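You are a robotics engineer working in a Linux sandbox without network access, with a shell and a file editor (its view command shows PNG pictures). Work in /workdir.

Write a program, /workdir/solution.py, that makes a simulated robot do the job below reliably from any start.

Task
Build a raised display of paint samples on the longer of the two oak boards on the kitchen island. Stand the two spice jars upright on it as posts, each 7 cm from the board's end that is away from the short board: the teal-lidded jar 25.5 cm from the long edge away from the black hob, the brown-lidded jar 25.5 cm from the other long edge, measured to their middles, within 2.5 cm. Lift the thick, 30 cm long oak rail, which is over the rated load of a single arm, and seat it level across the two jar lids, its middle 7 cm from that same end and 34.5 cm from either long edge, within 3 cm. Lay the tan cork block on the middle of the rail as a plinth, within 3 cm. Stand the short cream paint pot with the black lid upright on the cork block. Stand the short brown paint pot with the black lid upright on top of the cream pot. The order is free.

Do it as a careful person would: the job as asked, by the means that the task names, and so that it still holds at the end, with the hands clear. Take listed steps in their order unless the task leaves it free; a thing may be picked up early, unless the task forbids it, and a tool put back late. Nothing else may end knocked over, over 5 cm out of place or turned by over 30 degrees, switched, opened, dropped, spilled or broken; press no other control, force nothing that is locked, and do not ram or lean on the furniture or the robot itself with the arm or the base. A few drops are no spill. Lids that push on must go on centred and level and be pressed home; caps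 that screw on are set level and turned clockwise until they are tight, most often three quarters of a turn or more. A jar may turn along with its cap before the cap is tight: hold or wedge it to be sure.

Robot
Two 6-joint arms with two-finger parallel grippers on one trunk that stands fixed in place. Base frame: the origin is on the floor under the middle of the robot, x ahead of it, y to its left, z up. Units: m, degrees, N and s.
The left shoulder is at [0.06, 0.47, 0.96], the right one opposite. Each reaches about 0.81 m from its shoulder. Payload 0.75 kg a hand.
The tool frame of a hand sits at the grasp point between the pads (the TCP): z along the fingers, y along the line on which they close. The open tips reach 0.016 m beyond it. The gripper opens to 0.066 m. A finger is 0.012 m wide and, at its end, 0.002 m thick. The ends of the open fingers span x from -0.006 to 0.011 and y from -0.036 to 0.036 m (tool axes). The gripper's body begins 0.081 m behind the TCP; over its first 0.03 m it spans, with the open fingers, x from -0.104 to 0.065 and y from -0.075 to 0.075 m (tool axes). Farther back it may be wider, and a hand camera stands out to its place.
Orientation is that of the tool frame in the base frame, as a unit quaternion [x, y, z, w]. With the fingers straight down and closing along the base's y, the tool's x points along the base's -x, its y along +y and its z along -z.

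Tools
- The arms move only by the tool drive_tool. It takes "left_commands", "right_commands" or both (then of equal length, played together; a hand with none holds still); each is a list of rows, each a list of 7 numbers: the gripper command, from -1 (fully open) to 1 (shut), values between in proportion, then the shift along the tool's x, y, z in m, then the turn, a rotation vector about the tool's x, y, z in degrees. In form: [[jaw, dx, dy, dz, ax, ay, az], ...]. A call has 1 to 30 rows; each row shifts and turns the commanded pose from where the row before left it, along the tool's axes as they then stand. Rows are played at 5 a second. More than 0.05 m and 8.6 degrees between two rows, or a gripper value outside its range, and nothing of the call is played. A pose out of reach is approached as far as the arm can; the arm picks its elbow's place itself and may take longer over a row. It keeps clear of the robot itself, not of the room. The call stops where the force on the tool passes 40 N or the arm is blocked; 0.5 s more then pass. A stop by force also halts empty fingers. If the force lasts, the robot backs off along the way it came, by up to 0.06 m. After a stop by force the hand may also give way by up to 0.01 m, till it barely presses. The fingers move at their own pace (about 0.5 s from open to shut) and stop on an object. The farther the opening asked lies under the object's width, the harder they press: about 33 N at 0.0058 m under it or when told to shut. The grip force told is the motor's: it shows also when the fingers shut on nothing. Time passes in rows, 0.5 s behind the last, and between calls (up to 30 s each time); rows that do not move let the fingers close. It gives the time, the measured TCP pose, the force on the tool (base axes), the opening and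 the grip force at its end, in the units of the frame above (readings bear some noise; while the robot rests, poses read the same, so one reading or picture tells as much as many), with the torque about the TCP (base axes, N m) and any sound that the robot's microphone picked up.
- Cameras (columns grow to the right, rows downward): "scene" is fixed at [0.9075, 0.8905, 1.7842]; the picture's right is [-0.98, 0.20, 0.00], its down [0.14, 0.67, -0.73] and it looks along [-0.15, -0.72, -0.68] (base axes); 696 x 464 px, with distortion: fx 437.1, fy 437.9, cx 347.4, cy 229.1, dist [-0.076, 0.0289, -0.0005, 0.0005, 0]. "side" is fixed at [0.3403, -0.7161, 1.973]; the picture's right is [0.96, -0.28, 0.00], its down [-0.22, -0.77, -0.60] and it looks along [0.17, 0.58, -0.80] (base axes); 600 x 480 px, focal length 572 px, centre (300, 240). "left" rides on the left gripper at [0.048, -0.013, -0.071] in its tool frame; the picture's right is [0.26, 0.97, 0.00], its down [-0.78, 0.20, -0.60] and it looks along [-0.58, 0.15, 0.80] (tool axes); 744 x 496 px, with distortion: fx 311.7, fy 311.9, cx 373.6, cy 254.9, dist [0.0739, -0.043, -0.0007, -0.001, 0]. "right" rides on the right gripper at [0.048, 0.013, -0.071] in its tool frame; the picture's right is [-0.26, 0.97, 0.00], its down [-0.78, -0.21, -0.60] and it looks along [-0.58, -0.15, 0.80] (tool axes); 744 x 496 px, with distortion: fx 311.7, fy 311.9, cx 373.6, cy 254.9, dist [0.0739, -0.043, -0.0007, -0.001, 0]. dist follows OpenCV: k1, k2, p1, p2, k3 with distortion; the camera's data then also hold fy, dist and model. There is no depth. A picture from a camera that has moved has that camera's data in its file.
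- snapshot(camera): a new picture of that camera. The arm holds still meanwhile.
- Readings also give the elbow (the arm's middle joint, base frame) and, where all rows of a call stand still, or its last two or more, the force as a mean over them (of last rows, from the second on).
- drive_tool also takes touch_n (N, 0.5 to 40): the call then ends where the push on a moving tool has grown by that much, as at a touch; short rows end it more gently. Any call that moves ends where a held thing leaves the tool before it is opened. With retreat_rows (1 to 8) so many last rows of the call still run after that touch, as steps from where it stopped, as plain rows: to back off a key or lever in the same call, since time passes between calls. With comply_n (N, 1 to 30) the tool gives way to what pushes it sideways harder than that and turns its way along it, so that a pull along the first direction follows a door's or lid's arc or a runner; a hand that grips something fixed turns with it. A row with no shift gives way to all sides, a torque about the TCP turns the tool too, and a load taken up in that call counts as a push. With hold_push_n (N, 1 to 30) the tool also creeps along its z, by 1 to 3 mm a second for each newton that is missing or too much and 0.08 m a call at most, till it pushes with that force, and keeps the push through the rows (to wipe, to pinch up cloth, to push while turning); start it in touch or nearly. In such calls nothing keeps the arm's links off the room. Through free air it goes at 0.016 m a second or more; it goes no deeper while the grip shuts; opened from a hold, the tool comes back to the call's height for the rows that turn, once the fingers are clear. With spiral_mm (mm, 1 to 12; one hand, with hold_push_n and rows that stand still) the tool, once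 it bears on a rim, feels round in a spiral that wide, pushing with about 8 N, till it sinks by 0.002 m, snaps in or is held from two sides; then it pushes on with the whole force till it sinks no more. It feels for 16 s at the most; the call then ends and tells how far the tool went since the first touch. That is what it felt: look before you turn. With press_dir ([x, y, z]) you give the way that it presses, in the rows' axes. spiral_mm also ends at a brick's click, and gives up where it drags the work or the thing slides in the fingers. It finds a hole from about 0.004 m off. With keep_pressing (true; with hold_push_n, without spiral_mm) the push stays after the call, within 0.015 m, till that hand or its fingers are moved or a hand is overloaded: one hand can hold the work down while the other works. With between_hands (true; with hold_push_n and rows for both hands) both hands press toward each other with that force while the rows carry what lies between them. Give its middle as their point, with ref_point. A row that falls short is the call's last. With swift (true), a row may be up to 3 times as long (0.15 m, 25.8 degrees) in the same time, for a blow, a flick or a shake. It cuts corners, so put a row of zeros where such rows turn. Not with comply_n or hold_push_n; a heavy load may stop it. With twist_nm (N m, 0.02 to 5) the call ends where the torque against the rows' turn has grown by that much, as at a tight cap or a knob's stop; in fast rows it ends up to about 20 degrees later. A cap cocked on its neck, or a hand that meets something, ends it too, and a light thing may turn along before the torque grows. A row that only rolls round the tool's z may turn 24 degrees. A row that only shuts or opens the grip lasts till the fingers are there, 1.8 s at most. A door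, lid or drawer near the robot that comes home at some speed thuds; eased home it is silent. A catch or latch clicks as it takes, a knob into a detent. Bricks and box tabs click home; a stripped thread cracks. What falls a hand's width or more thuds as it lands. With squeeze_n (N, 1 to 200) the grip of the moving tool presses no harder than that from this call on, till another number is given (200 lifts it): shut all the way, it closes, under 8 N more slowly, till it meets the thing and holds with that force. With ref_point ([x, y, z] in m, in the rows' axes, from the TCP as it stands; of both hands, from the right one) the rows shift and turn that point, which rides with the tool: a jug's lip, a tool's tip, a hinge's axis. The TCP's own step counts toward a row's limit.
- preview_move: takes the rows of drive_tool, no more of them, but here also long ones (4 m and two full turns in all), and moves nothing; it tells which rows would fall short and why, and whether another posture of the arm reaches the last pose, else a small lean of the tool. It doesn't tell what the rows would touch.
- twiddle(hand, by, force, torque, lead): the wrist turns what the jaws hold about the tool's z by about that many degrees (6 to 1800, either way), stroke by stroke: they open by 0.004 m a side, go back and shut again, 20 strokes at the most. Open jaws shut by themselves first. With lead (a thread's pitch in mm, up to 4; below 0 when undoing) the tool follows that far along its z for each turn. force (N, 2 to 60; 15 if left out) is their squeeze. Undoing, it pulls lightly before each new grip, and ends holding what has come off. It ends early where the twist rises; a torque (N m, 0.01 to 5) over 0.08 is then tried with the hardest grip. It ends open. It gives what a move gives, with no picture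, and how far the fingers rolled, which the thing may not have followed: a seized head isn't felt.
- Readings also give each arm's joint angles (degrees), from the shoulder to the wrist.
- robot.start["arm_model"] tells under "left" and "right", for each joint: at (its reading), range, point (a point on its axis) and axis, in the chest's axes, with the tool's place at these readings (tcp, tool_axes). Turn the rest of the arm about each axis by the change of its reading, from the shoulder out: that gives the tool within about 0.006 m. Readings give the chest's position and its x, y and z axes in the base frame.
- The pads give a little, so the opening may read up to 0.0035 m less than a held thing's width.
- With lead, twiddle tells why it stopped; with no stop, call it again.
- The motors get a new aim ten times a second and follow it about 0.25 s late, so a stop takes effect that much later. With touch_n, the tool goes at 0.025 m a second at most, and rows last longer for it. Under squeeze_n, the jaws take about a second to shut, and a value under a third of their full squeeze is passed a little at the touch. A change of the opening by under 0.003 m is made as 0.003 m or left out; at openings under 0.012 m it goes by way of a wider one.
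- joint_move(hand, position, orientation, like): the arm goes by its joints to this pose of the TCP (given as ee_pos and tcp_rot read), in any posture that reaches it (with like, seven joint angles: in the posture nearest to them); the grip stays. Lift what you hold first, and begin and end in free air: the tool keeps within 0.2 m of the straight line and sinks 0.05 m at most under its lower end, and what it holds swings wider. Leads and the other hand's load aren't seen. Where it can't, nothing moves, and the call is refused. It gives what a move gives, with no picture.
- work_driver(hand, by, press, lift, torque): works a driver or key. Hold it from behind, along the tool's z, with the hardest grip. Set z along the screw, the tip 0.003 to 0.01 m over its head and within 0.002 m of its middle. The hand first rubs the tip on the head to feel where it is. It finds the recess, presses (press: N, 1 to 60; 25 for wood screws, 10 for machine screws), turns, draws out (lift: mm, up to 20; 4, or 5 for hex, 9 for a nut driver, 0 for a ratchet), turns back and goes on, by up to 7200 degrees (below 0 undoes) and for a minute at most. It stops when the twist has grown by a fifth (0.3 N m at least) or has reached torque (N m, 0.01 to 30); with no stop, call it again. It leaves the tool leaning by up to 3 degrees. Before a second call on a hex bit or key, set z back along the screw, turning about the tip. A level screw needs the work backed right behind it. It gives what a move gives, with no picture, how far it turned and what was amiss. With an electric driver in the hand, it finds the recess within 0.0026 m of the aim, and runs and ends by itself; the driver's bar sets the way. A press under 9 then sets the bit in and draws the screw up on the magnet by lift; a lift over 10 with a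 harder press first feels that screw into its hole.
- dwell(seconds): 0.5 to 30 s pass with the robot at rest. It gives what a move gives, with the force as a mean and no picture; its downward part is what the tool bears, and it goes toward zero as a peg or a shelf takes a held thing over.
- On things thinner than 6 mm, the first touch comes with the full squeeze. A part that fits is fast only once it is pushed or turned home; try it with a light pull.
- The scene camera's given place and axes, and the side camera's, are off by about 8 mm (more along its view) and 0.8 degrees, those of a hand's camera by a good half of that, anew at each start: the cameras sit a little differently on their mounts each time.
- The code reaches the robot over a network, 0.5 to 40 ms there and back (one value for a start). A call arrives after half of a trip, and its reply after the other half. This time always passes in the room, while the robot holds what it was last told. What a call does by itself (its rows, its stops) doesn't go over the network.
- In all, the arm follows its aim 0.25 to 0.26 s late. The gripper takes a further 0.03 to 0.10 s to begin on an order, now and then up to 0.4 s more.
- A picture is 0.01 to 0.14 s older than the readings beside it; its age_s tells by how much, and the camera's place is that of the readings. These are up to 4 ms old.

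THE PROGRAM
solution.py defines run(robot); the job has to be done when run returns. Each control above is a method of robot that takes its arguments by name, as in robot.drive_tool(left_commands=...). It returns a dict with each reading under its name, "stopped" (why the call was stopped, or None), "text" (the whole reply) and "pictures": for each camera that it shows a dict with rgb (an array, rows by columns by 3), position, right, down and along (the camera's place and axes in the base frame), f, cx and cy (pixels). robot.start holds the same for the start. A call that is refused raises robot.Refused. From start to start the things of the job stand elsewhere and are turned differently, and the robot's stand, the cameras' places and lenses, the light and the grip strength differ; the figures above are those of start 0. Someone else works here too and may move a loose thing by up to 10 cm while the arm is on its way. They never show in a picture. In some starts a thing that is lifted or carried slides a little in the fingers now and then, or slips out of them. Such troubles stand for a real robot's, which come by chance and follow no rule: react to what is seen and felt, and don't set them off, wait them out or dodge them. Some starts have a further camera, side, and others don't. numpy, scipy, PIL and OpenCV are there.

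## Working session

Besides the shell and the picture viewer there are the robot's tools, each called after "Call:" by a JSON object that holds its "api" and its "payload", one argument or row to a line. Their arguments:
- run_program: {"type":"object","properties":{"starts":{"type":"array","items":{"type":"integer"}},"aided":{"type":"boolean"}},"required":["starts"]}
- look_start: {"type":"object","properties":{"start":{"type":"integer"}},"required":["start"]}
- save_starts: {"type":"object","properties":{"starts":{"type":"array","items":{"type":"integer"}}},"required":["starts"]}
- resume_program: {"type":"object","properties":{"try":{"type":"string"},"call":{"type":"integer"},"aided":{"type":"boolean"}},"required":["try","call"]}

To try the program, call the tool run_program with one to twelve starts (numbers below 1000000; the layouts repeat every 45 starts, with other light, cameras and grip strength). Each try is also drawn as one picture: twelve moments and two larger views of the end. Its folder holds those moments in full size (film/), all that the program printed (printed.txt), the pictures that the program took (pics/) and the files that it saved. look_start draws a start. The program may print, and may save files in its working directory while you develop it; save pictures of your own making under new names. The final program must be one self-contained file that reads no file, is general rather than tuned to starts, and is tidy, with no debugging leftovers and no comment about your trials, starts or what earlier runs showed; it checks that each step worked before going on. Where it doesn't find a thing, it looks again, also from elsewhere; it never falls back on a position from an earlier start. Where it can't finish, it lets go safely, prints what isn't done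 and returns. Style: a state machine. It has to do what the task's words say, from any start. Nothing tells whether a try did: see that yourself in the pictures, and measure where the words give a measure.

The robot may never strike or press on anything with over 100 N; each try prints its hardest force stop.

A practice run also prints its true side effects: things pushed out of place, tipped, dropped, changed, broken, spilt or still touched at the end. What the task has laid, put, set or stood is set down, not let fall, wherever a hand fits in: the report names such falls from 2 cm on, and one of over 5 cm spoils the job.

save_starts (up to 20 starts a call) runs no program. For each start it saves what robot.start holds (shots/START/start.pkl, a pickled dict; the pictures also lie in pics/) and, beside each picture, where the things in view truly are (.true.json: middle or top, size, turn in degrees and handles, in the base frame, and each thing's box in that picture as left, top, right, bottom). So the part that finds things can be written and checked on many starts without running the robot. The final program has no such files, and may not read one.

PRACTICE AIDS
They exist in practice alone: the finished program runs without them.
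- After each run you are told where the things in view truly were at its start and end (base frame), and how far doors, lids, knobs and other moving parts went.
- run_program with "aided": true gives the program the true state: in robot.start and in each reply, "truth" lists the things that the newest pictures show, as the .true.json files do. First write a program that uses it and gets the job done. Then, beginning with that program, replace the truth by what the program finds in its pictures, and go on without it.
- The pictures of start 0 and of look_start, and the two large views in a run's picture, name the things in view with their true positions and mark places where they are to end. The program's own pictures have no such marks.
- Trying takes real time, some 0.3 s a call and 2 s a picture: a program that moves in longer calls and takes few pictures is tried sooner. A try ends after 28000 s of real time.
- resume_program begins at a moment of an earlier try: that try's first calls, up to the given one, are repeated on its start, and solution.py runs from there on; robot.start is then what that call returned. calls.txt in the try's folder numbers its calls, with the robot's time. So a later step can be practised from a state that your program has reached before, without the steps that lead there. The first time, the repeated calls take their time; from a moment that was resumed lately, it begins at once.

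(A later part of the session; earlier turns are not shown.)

View /workdir/runs/011_start2/film.png

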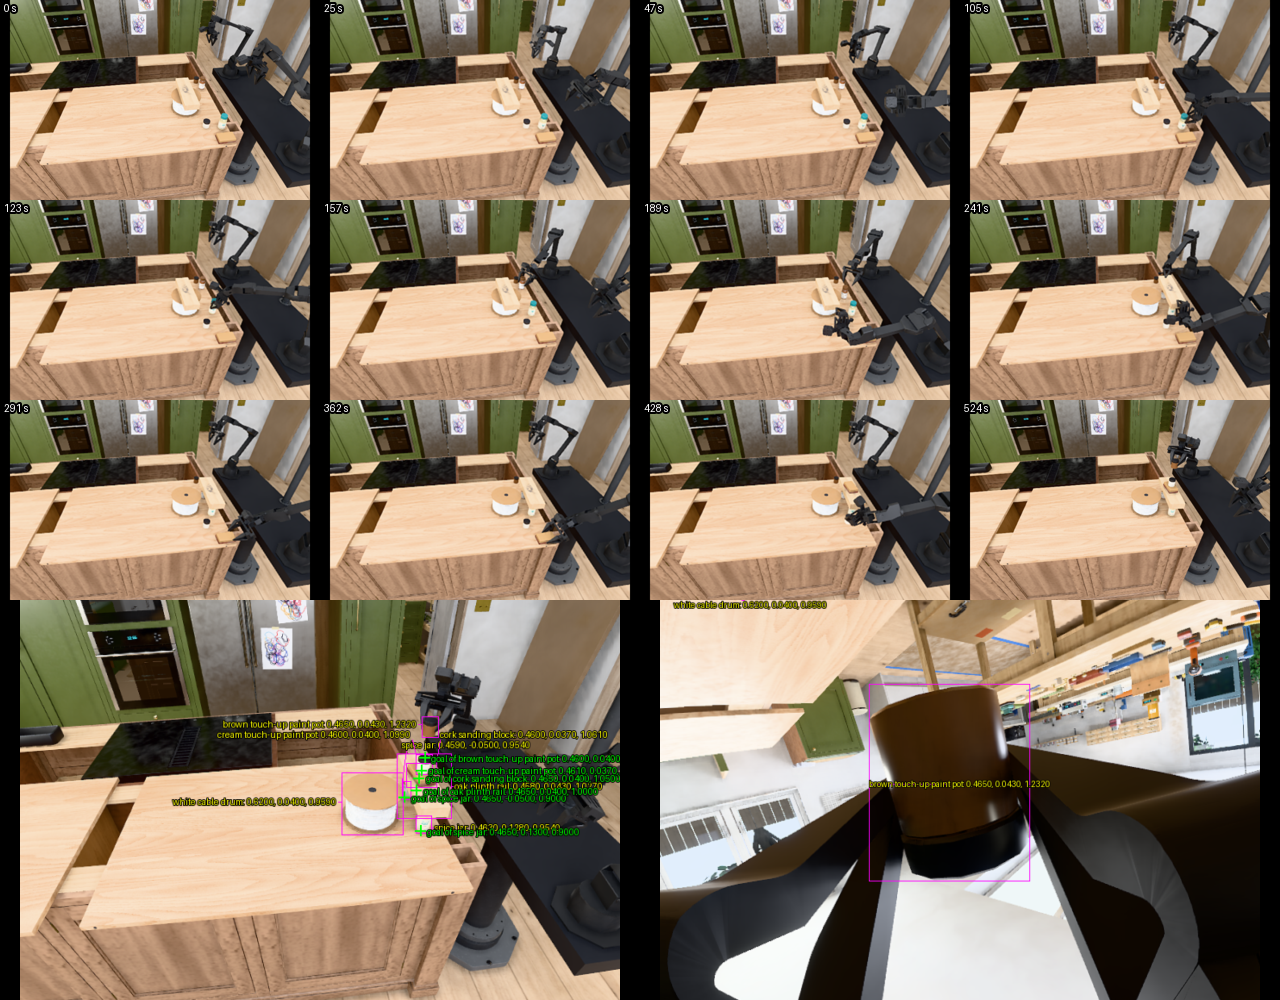

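```bash
cd /workdir; ls; wc -l src/*; cat dev/build.sh; ls runs | tail -30
```

```text
__pycache__
dev
pics
runs
shots
solution.py
src
start0
view
  317 src/1_arm.py
  177 src/2_view.py
  406 src/3_things.py
  322 src/4_plan.py
  292 src/5_job.py
 1514 total
#!/bin/bash
cd /workdir; cat src/[1-9]_*.py "$@" > solution.py; cat src/[1-9]_*.py > dev/sol.py; python3 -m py_compile solution.py && wc -l solution.py
004_start0
005_start0
005_start1
005_start12
005_start3
006_start0
007_start1
007_start26
007_start40
008_start1
008_start2
008_start31
008_start32
008_start37
008_start44
008_start5
008_start8
009_start12
010_start12
011_start12
011_start2
```

```bash
cd /workdir; cat src/1_arm.py
```

```text
"""Builds a raised display of paint samples on the long oak board.

The arms read their own poses some millimetres and degrees wrong, so the program first calibrates
both of them on their own pictures of the room. From then on it works in the board's frame: the
origin lies on the board's top in the middle of its near end, x runs along the board, y to the left
and z up. Things are measured by fitting their outlines to the pictures of the hand cameras.
A state machine (Job) picks the next step from what it sees, and checks each step before the next.

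Poses are 4 x 4 matrices, lengths are in metres, and angles are in radians unless they are named.
"""
import heapq
import itertools
from contextlib import contextmanager
from dataclasses import dataclass

import cv2
import numpy as np
from numpy.linalg import inv, norm
from scipy import ndimage
from scipy.spatial.transform import Rotation

DEG = np.pi / 180
UP = np.array([0.0, 0.0, 1.0])


class Trouble(Exception):
    """A step did not go as planned."""


# ------------------------------------------------------------------------------------------ poses

def shift(x=0.0, y=0.0, z=0.0):
    pose = np.eye(4)
    pose[:3, 3] = x, y, z
    return pose


def turn(axis, angle):
    i, j = {"x": (1, 2), "y": (2, 0), "z": (0, 1)}[axis]
    pose = np.eye(4)
    pose[i, i] = pose[j, j] = np.cos(angle)
    pose[j, i] = np.sin(angle)
    pose[i, j] = -pose[j, i]
    return pose


def twist(vector):
    """The pose for a shift and a rotation vector."""
    pose = shift(*vector[:3])
    pose[:3, :3] = cv2.Rodrigues(np.array(vector[3:], float))[0]
    return pose


def step_between(a, b):
    """The shift and the rotation vector that lead from a to b, in the axes of a."""
    change = inv(a) @ b
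    return np.r_[change[:3, 3], Rotation.from_matrix(change[:3, :3]).as_rotvec()]


def blend(a, b, share):
    return a @ twist(step_between(a, b) * share)


def place(pose, points):
    return np.asarray(points) @ pose[:3, :3].T + pose[:3, 3]


def unit(vectors):
    return vectors / np.maximum(norm(vectors, axis=-1, keepdims=True), 1e-12)


def bearing(vector):
    return np.arctan2(vector[1], vector[0])


def wrapped(angle, period=2 * np.pi):
    return (angle + period / 2) % period - period / 2


FLANGE = turn("y", 90 * DEG)


def attitude(yaw, pitch, roll=0.0):
    """The tool's turn when its fingers point along yaw and dip by pitch."""
    return turn("z", yaw) @ turn("y", pitch) @ turn("x", roll) @ FLANGE


# ------------------------------------------------------------------------------------------- arms

UPPER_ARM = np.array([0.05955, 0.0, 0.3])
FOREARM = 0.3
HAND = 0.1997
OPENING = 0.066
OPEN, SHUT = -1.0, 1.0
FRICTION = np.array([0.16, 0.87, 0.36, 0.13, 0.17, 0.2]) * DEG    # how far a moving joint trails
GIVE = np.array([0.0, 0.21, 0.25, 0.7, 1.5, 0.0]) * DEG           # how far it yields to 1 N m
OWN_WEIGHT = np.array([0.0, 10.5, 5.0, 2.0, 0.7, 0.0])            # as N at the tool, joint by joint


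class Arm:
    """One arm: its calibrated kinematics, its last reading and what it was last told."""

    def __init__(self, name, start):
        model = start["arm_model"][name]
        self.name = name
        self.side = 1.0 if name == "left" else -1.0
        self.limits = np.delete(np.array(model["range"]), 2, axis=0) * DEG
        self.told_base = shift(*np.round(np.add(start["chest position"], model["point"][1]), 3))
        self.q = self.gap = self.base = self.offsets = self.mount = None
        self.read(start)
        self.told_mount = inv(self.told_tool(self.q)) @ camera_pose(start["pictures"][name])
        self.forget_calibration()
        self.command = self.q
        self.command_known = False
        self.lead = np.zeros(6)
        self.trim = np.zeros(6)
        self.jaw = OPEN
        self.load = 0.0

    def forget_calibration(self):
        self.base, self.offsets, self.mount = self.told_base, np.zeros(6), self.told_mount

    def frames(self, q):
        """Shoulder, elbow, wrist and tool, in the frame of the arm's base."""
        shoulder = turn("z", -self.side * q[0]) @ turn("y", q[1])
        elbow = shoulder @ shift(*UPPER_ARM) @ turn("y", q[2] - 90 * DEG)
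        wrist = elbow @ shift(FOREARM) @ turn("x", -self.side * q[3]) @ turn("y", q[4])
        return shoulder, elbow, wrist, wrist @ shift(HAND) @ turn("x", -self.side * q[5]) @ FLANGE

    def angles(self, tool):
        """The joint angles for a tool pose in the frame of the arm's base."""
        wrist = place(tool, [0, 0, -HAND])
        upper, crank = norm(UPPER_ARM), np.arctan2(UPPER_ARM[0], UPPER_ARM[2])
        cosine = (wrist @ wrist - upper ** 2 - FOREARM ** 2) / (2 * upper * FOREARM)
        bend = np.arccos(np.clip(cosine, -1, 1))
        lean = (np.arctan2(norm(wrist[:2]), wrist[2])
                - np.arctan2(FOREARM * np.sin(bend), upper + FOREARM * np.cos(bend)))
        rest = (turn("z", bearing(wrist)) @ turn("y", lean + bend - 90 * DEG)).T @ tool @ FLANGE.T
        return np.array([-self.side * bearing(wrist), lean - crank, bend + crank,
                         -self.side * np.arctan2(rest[1, 0], -rest[2, 0]),
                         np.arccos(np.clip(rest[0, 0], -1, 1)),
                         -self.side * np.arctan2(rest[0, 1], rest[0, 2])])

    def told_tool(self, q):
        """The tool's pose as the robot tells it at these readings."""
        return self.told_base @ self.frames(q)[3]

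    def tool(self, q=None):
        """The tool's true pose at these readings, or at the last ones."""
        return self.base @ self.frames((self.q if q is None else q) + self.offsets)[3]

    def solve(self, pose):
        """The readings at which the tool truly has this pose."""
        return self.angles(inv(self.base) @ pose) - self.offsets

    def margin(self, q):
        """How far the joints are from their ends, a straight elbow and a straight wrist."""
        return min(np.min(q - self.limits[:, 0]), np.min(self.limits[:, 1] - q),
                   q[2] - 20 * DEG, q[4] - 8 * DEG)

    def levers(self, q):
        """The tool's shift per turn of each joint (3 x 6)."""
        here = self.tool(q)[:3, 3]
        return np.array([(self.tool(q + dq)[:3, 3] - here) / 1e-4 for dq in np.eye(6) * 1e-4]).T

    def read(self, reply):
        pose = shift(*reply[self.name + "_ee_pos"])
        pose[:3, :3] = Rotation.from_quat(reply[self.name + "_tcp_rot"]).as_matrix()
        self.q = self.angles(inv(self.told_base) @ pose)
        self.gap = reply[self.name + "_finger_gap"]

    def aim(self, q, motion):
        """The command that brings the soft joints to q, against weight and friction."""
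        self.lead = np.clip(self.lead + motion / (0.15 * DEG), -1, 1)
        sag = -GIVE * (OWN_WEIGHT + self.load) * self.levers(q)[2]
        command = q - sag + FRICTION * self.lead + self.trim
        return np.clip(command, self.limits[:, 0] + DEG, self.limits[:, 1] - DEG)

    def at_ease(self):
        """The command at which the arm stays where it is, without pushing any way."""
        self.lead, self.trim = np.zeros(6), np.zeros(6)
        return self.aim(self.q, 0.0)

    def nudge(self, miss):
        """The command that shifts the resting tool by a few millimetres."""
        shares = np.array([1.0, 0.7, 1.0, 1.0, 1.4, 0.0])
        levers = self.levers(self.q) * shares
        dq = shares * (levers.T @ np.linalg.solve(levers @ levers.T + 0.002 * np.eye(3), miss))
        dq = np.clip(0.85 * dq, -1.5 * DEG, 1.5 * DEG)
        lead = np.clip(self.lead + np.clip(dq / (0.15 * DEG), -1, 1), -1, 1)
        command = self.command + dq + FRICTION * (lead - self.lead)
        self.lead, self.trim = lead, self.trim + 0.5 * dq
        return command

    def row_to(self, command):
        step = step_between(self.told_tool(self.command), self.told_tool(command))
        self.command = command
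        return [self.jaw, *step[:3].tolist(), *(step[3:] / DEG).tolist()]


def camera_pose(picture):
    pose = shift(*picture["position"])
    axes = np.array([picture["right"], picture["down"], picture["along"]]).T
    pose[:3, :3] = Rotation.from_matrix(axes).as_matrix()
    return pose


FAST, STEADY, SLOW = 0.028, 0.014, 0.005    # metres a row


class Body:
    """Moves one arm or both together, and keeps their readings up to date."""

    def __init__(self, robot):
        self.robot = robot
        self.left, self.right = self.arms = [Arm(name, robot.start) for name in ("left", "right")]

    def call(self, control, **arguments):
        try:
            reply = getattr(self.robot, control)(**arguments)
        except self.robot.Refused as refusal:
            reply = {"stopped": f"{control} was refused: {refusal}"}
        for arm in self.arms:
            if arm.name + "_ee_pos" in reply:
                arm.read(reply)
        if reply["stopped"]:
            for arm in self.arms:
                if arm.name + "_commands" in arguments:
                    arm.command_known = False
            raise Trouble(reply["stopped"])
        return reply

    def take_command(self, arm):
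        """Tells the arm to stay where it is, so that it is known where its next rows begin."""
        arm.command = arm.at_ease()
        pose = arm.told_tool(arm.command)
        self.call("joint_move", hand=arm.name, position=pose[:3, 3].tolist(),
                  orientation=Rotation.from_matrix(pose[:3, :3]).as_quat().tolist(),
                  like=np.insert(arm.command / DEG, 2, 0.0).tolist())
        arm.command_known = True

    def play(self, commands, **options):
        """Sends equally long lists of joint commands, one list for each arm."""
        rows = {arm.name + "_commands": [arm.row_to(command) for command in series]
                for arm, series in commands.items()}
        for first in range(0, max(map(len, rows.values())), 30):
            self.call("drive_tool", **{key: series[first:first + 30]
                                       for key, series in rows.items()}, **options)

    def prepare(self, arms):
        for arm in arms:
            if not arm.command_known:
                self.take_command(arm)

    def follow(self, paths, speed, load=None):
        """Runs in step along equally long joint paths, easing in and out, and takes on a load."""
        self.prepare(paths)
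        lengths = [1e-9]
        for arm, path in paths.items():
            tools = [arm.tool(q) for q in path]
            steps = np.array([step_between(a, b) for a, b in zip(tools, tools[1:])])
            lengths += [norm(steps[:, :3], axis=1), 0.27 * norm(steps[:, 3:], axis=1),
                        0.2 * np.abs(np.diff(path, axis=0)).max(axis=1)]
        marks = np.r_[0, np.cumsum(np.max(np.broadcast_arrays(*lengths), axis=0))]
        count = int(marks[-1] / speed) + 4
        paces = np.minimum(np.minimum(np.arange(1, count + 1) / 2, np.arange(count, 0, -1) / 4), 1)
        shares = np.r_[0, np.cumsum(paces)] / paces.sum()
        commands = {arm: [] for arm in paths}
        for arm, path in paths.items():
            qs = np.array([np.interp(shares * marks[-1], marks, joint) for joint in path.T]).T
            loads = np.linspace(arm.load, arm.load if load is None else load, count)
            if marks[-1] > 0.1:
                arm.trim = np.zeros(6)
            for last, q, arm.load in zip(qs, qs[1:], loads):
                commands[arm].append(arm.aim(q, q - last))
        self.play(commands)

    def swing(self, goals, speed):
        """Moves each arm straight to its joint angles."""
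        self.follow({arm: np.linspace(arm.q, q, 12) for arm, q in goals.items()}, speed)

    def glide(self, targets, speed, load=None):
        """Moves each arm's tool on a straight line to its target pose."""
        paths = {}
        for arm, pose in targets.items():
            paths[arm] = np.array([arm.solve(blend(arm.tool(), pose, share))
                                   for share in np.linspace(0, 1, 16)])
            if min(map(arm.margin, paths[arm])) < min(0.0, arm.margin(arm.q) - DEG):
                raise Trouble(f"the {arm.name} arm cannot reach")
        self.follow(paths, speed, load)

    def settle(self, targets, tolerance=0.0015, attempts=8):
        """Nudges the tools to their targets' positions; gives the largest miss that is left."""
        self.prepare(targets)
        for attempt in range(attempts + 1):
            misses = {arm: (pose - arm.tool())[:3, 3] for arm, pose in targets.items()}
            sizes = {arm: norm(miss * [1, 1, 0.5]) for arm, miss in misses.items()}
            if max(sizes.values()) < tolerance or attempt == attempts:
                break
            self.play({arm: [arm.nudge(misses[arm])] for arm in targets if sizes[arm] >= tolerance})
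        return max(sizes.values())

    def relax(self, arms):
        """Takes the pressure off what the tools bear on."""
        self.prepare(arms)
        self.play({arm: [arm.at_ease()] for arm in arms})

    def grip(self, arms, jaw, **options):
        self.prepare(arms)
        for arm in arms:
            arm.jaw = jaw
        self.play({arm: [arm.command] * 5 for arm in arms}, **options)

    def rest(self):
        self.call("dwell", seconds=0.5)
```

```bash
cd /workdir; cat src/2_view.py
```

```text
# --------------------------------------------------------------------------------------- pictures

# Sections through a finger, from its tip back: z, least x, greatest x, thickness.
FINGER = np.array([[0.016, -0.003, 0.009, 0.002], [-0.045, -0.024, 0.028, 0.022],
                   [-0.07, -0.032, 0.034, 0.032]])


class View:
    """A picture of a hand camera, freed of distortion, with the readings at which it was taken."""

    def __init__(self, arm, picture):
        self.arm = arm
        self.gap = arm.gap
        self.q = arm.angles(inv(arm.told_base) @ camera_pose(picture) @ inv(arm.told_mount))
        self.focal = np.array([picture["f"], picture.get("fy", picture["f"])])
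        self.centre = np.array([picture["cx"], picture["cy"]])
        lens = np.array([[self.focal[0], 0, self.centre[0]], [0, self.focal[1], self.centre[1]],
                         [0, 0, 1]])
        rgb = np.ascontiguousarray(picture["rgb"], np.uint8)
        maps = cv2.initUndistortRectifyMap(lens, np.array(picture.get("dist", [0.0] * 5), float),
                                           None, lens, rgb.shape[1::-1], cv2.CV_32FC1)
        self.rgb = cv2.remap(rgb, *maps, cv2.INTER_CUBIC)
        self.frame = cv2.remap(np.ones(rgb.shape[:2], np.uint8), *maps, cv2.INTER_NEAREST)
        self.wood = np.full(3, 200.0)
        self.pose = self.free = None
        self.locate()

    def locate(self):
        """Takes the camera's pose from the arm's calibration, and masks the fingers out."""
        self.pose = self.arm.tool(self.q) @ self.arm.mount
        free = self.frame.copy()
        for side in (-1, 1):
            corners = np.array([[x, side * (self.gap / 2 + y), z] for z, low, high, thick in FINGER
                                for x in (low, high) for y in (0, thick)])
            points = np.linspace(corners[:, None], corners[None], 12).reshape(-1, 3)
            pixels, depths = self.project(place(self.arm.tool(self.q), points))
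            hull = cv2.convexHull(pixels[depths > 0.004].astype(np.int32))
            cv2.fillConvexPoly(free, hull, 0)
        self.free = cv2.erode(free, np.ones((11, 11), np.uint8), borderValue=0)

    def project(self, points):
        local = place(inv(self.pose), points)
        depths = local[..., 2]
        pixels = local[..., :2] / np.maximum(depths, 1e-3)[..., None] * self.focal + self.centre
        return np.where(depths[..., None] > 1e-3, pixels, -100.0), depths

    def rays(self, pixels):
        """Unit rays in the camera's own frame."""
        return unit(np.c_[(pixels - self.centre) / self.focal, np.ones(len(pixels))])

    def is_free(self, pixels):
        return pick(self.free, pixels, cv2.INTER_NEAREST) > 0

    def colours(self, pixels):
        """Colours as multiples of the board's, which takes out brightness and colour cast."""
        return (pick(self.rgb, pixels, cv2.INTER_LINEAR) / self.wood).astype(np.float32)


def pick(image, pixels, interpolation):
    """The image's values at an array of pixels of any shape; zero outside it."""
    flat = np.clip(pixels.reshape(-1, 2), -100, 10000).astype(np.float32)
    padded = np.pad(flat, ((0, 1024 - len(flat) % 1024), (0, 0))).reshape(-1, 1024, 2)
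    values = cv2.remap(image, padded, None, interpolation).reshape(-1, *image.shape[2:])
    return values[:len(flat)].reshape(pixels.shape[:-1] + image.shape[2:])


# ------------------------------------------------------------------------------------ calibration

def match_features(views):
    """Pairs of rays that meet the same spot of the room: two view numbers and two rays each."""
    sift = cv2.SIFT_create(1400, contrastThreshold=0.01, enable_precise_upscale=True)
    features = []
    for view in views:
        points, codes = sift.detectAndCompute(view.rgb[..., 1:].mean(axis=2).astype(np.uint8),
                                              cv2.erode(view.free, np.ones((15, 15), np.uint8)))
        if codes is None or len(codes) < 20:
            raise Trouble(f"the {view.arm.name} camera shows nothing")
        features.append((view.rays(np.array([point.pt for point in points])),
                         np.sqrt(codes / np.maximum(codes.sum(axis=1, keepdims=True), 1))))
    pairs, rays = [np.zeros((0, 2), int)], [np.zeros((0, 2, 3))]
    for i, j in itertools.combinations(range(len(views)), 2):
        (rays_i, codes_i), (rays_j, codes_j) = features[i], features[j]
        normals = unit(np.cross(rays_i @ views[i].pose[:3, :3].T,
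                                (views[j].pose - views[i].pose)[:3, 3]))
        possible = np.abs(np.float32(normals @ views[j].pose[:3, :3]) @ np.float32(rays_j.T)) < 0.3
        likeness = codes_i @ codes_j.T * possible
        mine, theirs = np.arange(len(rays_i)), likeness.argmax(axis=1)
        mutual, best = likeness.argmax(axis=0)[theirs] == mine, likeness[mine, theirs]
        likeness[mine, theirs] = 0
        good = mutual & (1 - best < 0.6 * (1 - likeness.max(axis=1)))
        if good.sum() < 12:
            continue
        a, b = rays_i[good], rays_j[theirs[good]]
        _, agree = cv2.findEssentialMat(a[:, :2] / a[:, 2:], b[:, :2] / b[:, 2:], np.eye(3),
                                        cv2.USAC_MAGSAC, 0.999, 0.006)
        if agree is not None and agree.sum() >= 12:
            rays.append(np.stack([a, b], axis=1)[agree.ravel() > 0])
            pairs.append(np.tile([i, j], (len(rays[-1]), 1)))
    return np.concatenate(pairs), np.concatenate(rays)


class Calibration:
    """Fits both arms' joint offsets, bases and camera mounts so that their pictures agree."""

    SPREAD = np.tile(np.r_[np.array([0.01, 1.5, 2, 3, 3, 3]) * DEG,
                           0.006, 0.006, 0.002, 0.4 * DEG, 0.4 * DEG, 1.5 * DEG,
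                           0.005, 0.005, 0.008, 0.5 * DEG, 0.5 * DEG, 0.3 * DEG], 2)

    def __init__(self, arms, views):
        self.arms, self.views = arms, views
        self.pairs, self.rays = match_features(views)
        self.on_board = np.zeros(len(self.pairs), bool)
        self.board_height = 0.0

    def world_rays(self, guess):
        """Sets the arms to a guess, given in units of SPREAD; gives the rays' origins and ways."""
        for arm, part in zip(self.arms, (guess * self.SPREAD).reshape(2, 3, 6)):
            arm.offsets = part[0]
            arm.base = shift(z=-self.board_height) @ arm.told_base @ twist(part[1])
            arm.mount = arm.told_mount @ twist(part[2])
        poses = np.array([view.arm.tool(view.q) @ view.arm.mount for view in self.views])
        return (poses[:, :3, 3][self.pairs],
                np.einsum("nkij,nkj->nki", poses[:, :3, :3][self.pairs], self.rays))

    def misfit(self, guess):
        """By what angle paired rays miss each other, and miss a common spot of the board's top."""
        origins, ways = self.world_rays(guess)
        normals = np.cross((origins[:, 1] - origins[:, 0])[:, None], ways)
        skew = (normals[:, 0] * ways[:, 1]).sum(axis=1) / np.sqrt((normals ** 2).sum(axis=(1, 2)))
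        origins, ways, normals = (part[self.on_board] for part in (origins, ways, normals))
        spots = origins[:, 0] - ways[:, 0] * origins[:, 0, 2:] / ways[:, 0, 2:]
        slip = np.cross(unit(spots - origins[:, 1]), ways[:, 1])
        return np.r_[skew, 0.7 * (slip * unit(normals[:, 1])).sum(axis=1)]

    def improve(self, guess, scales):
        for scale in scales:
            misfit = self.misfit(guess)
            slopes = np.array([(self.misfit(guess + step) - misfit) / 1e-3
                               for step in 1e-3 * np.eye(len(guess))])
            weighted = slopes / (scale + misfit ** 2 / scale) ** 2
            guess = guess - np.linalg.solve(weighted @ slopes.T + np.eye(len(guess)),
                                            weighted @ misfit + guess)
        return guess

    def find_board_top(self, guess):
        """Marks the ray pairs that meet on the largest level surface within the arms' reach."""
        origins, ways = self.world_rays(guess)
        across = np.cross(ways[:, 0], ways[:, 1])
        ranges = ((np.cross(origins[:, 1] - origins[:, 0], ways[:, 1]) * across).sum(axis=1)
                  / np.maximum((across ** 2).sum(axis=1), 1e-9))
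        spots = origins[:, 0] + ways[:, 0] * ranges[:, None]
        near = ((norm(across, axis=1) > 0.15) & (ranges > 0.1) & (ranges < 0.6)
                & (ways[:, :, 2].max(axis=1) < -0.4))
        if near.sum() < 100:
            raise Trouble("the pictures show too little of the board")
        ground = np.c_[spots[:, :2], np.ones(len(spots))]
        triples = np.random.default_rng(0).choice(np.flatnonzero(near), (500, 3))
        planes = (np.linalg.pinv(ground[triples]) @ spots[triples][..., 2:])[..., 0]
        votes = (np.abs(planes @ ground[near].T - spots[near, 2]) < 0.002).sum(axis=1)
        plane = planes[np.argmax(votes * (norm(planes[:, :2], axis=1) < 3 * DEG))]
        self.on_board = near & (np.abs(ground @ plane - spots[:, 2]) < 0.004)
        self.board_height += np.median(spots[self.on_board, 2])

    def run(self):
        """Calibrates the arms, with z = 0 on the board's top."""
        if len(self.pairs) < 500:
            raise Trouble("the pictures have too little in common")
        guess = self.improve(np.zeros(len(self.SPREAD)), np.geomspace(0.08, 0.002, 12))
        for _ in range(2):
            self.find_board_top(guess)
            guess = self.improve(guess, [0.003, 0.002, 0.002])
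        if np.median(np.abs(self.misfit(guess))) > 0.002 or self.on_board.sum() < 100:
            raise Trouble("the pictures do not agree")
        for view in self.views:
            view.locate()
```

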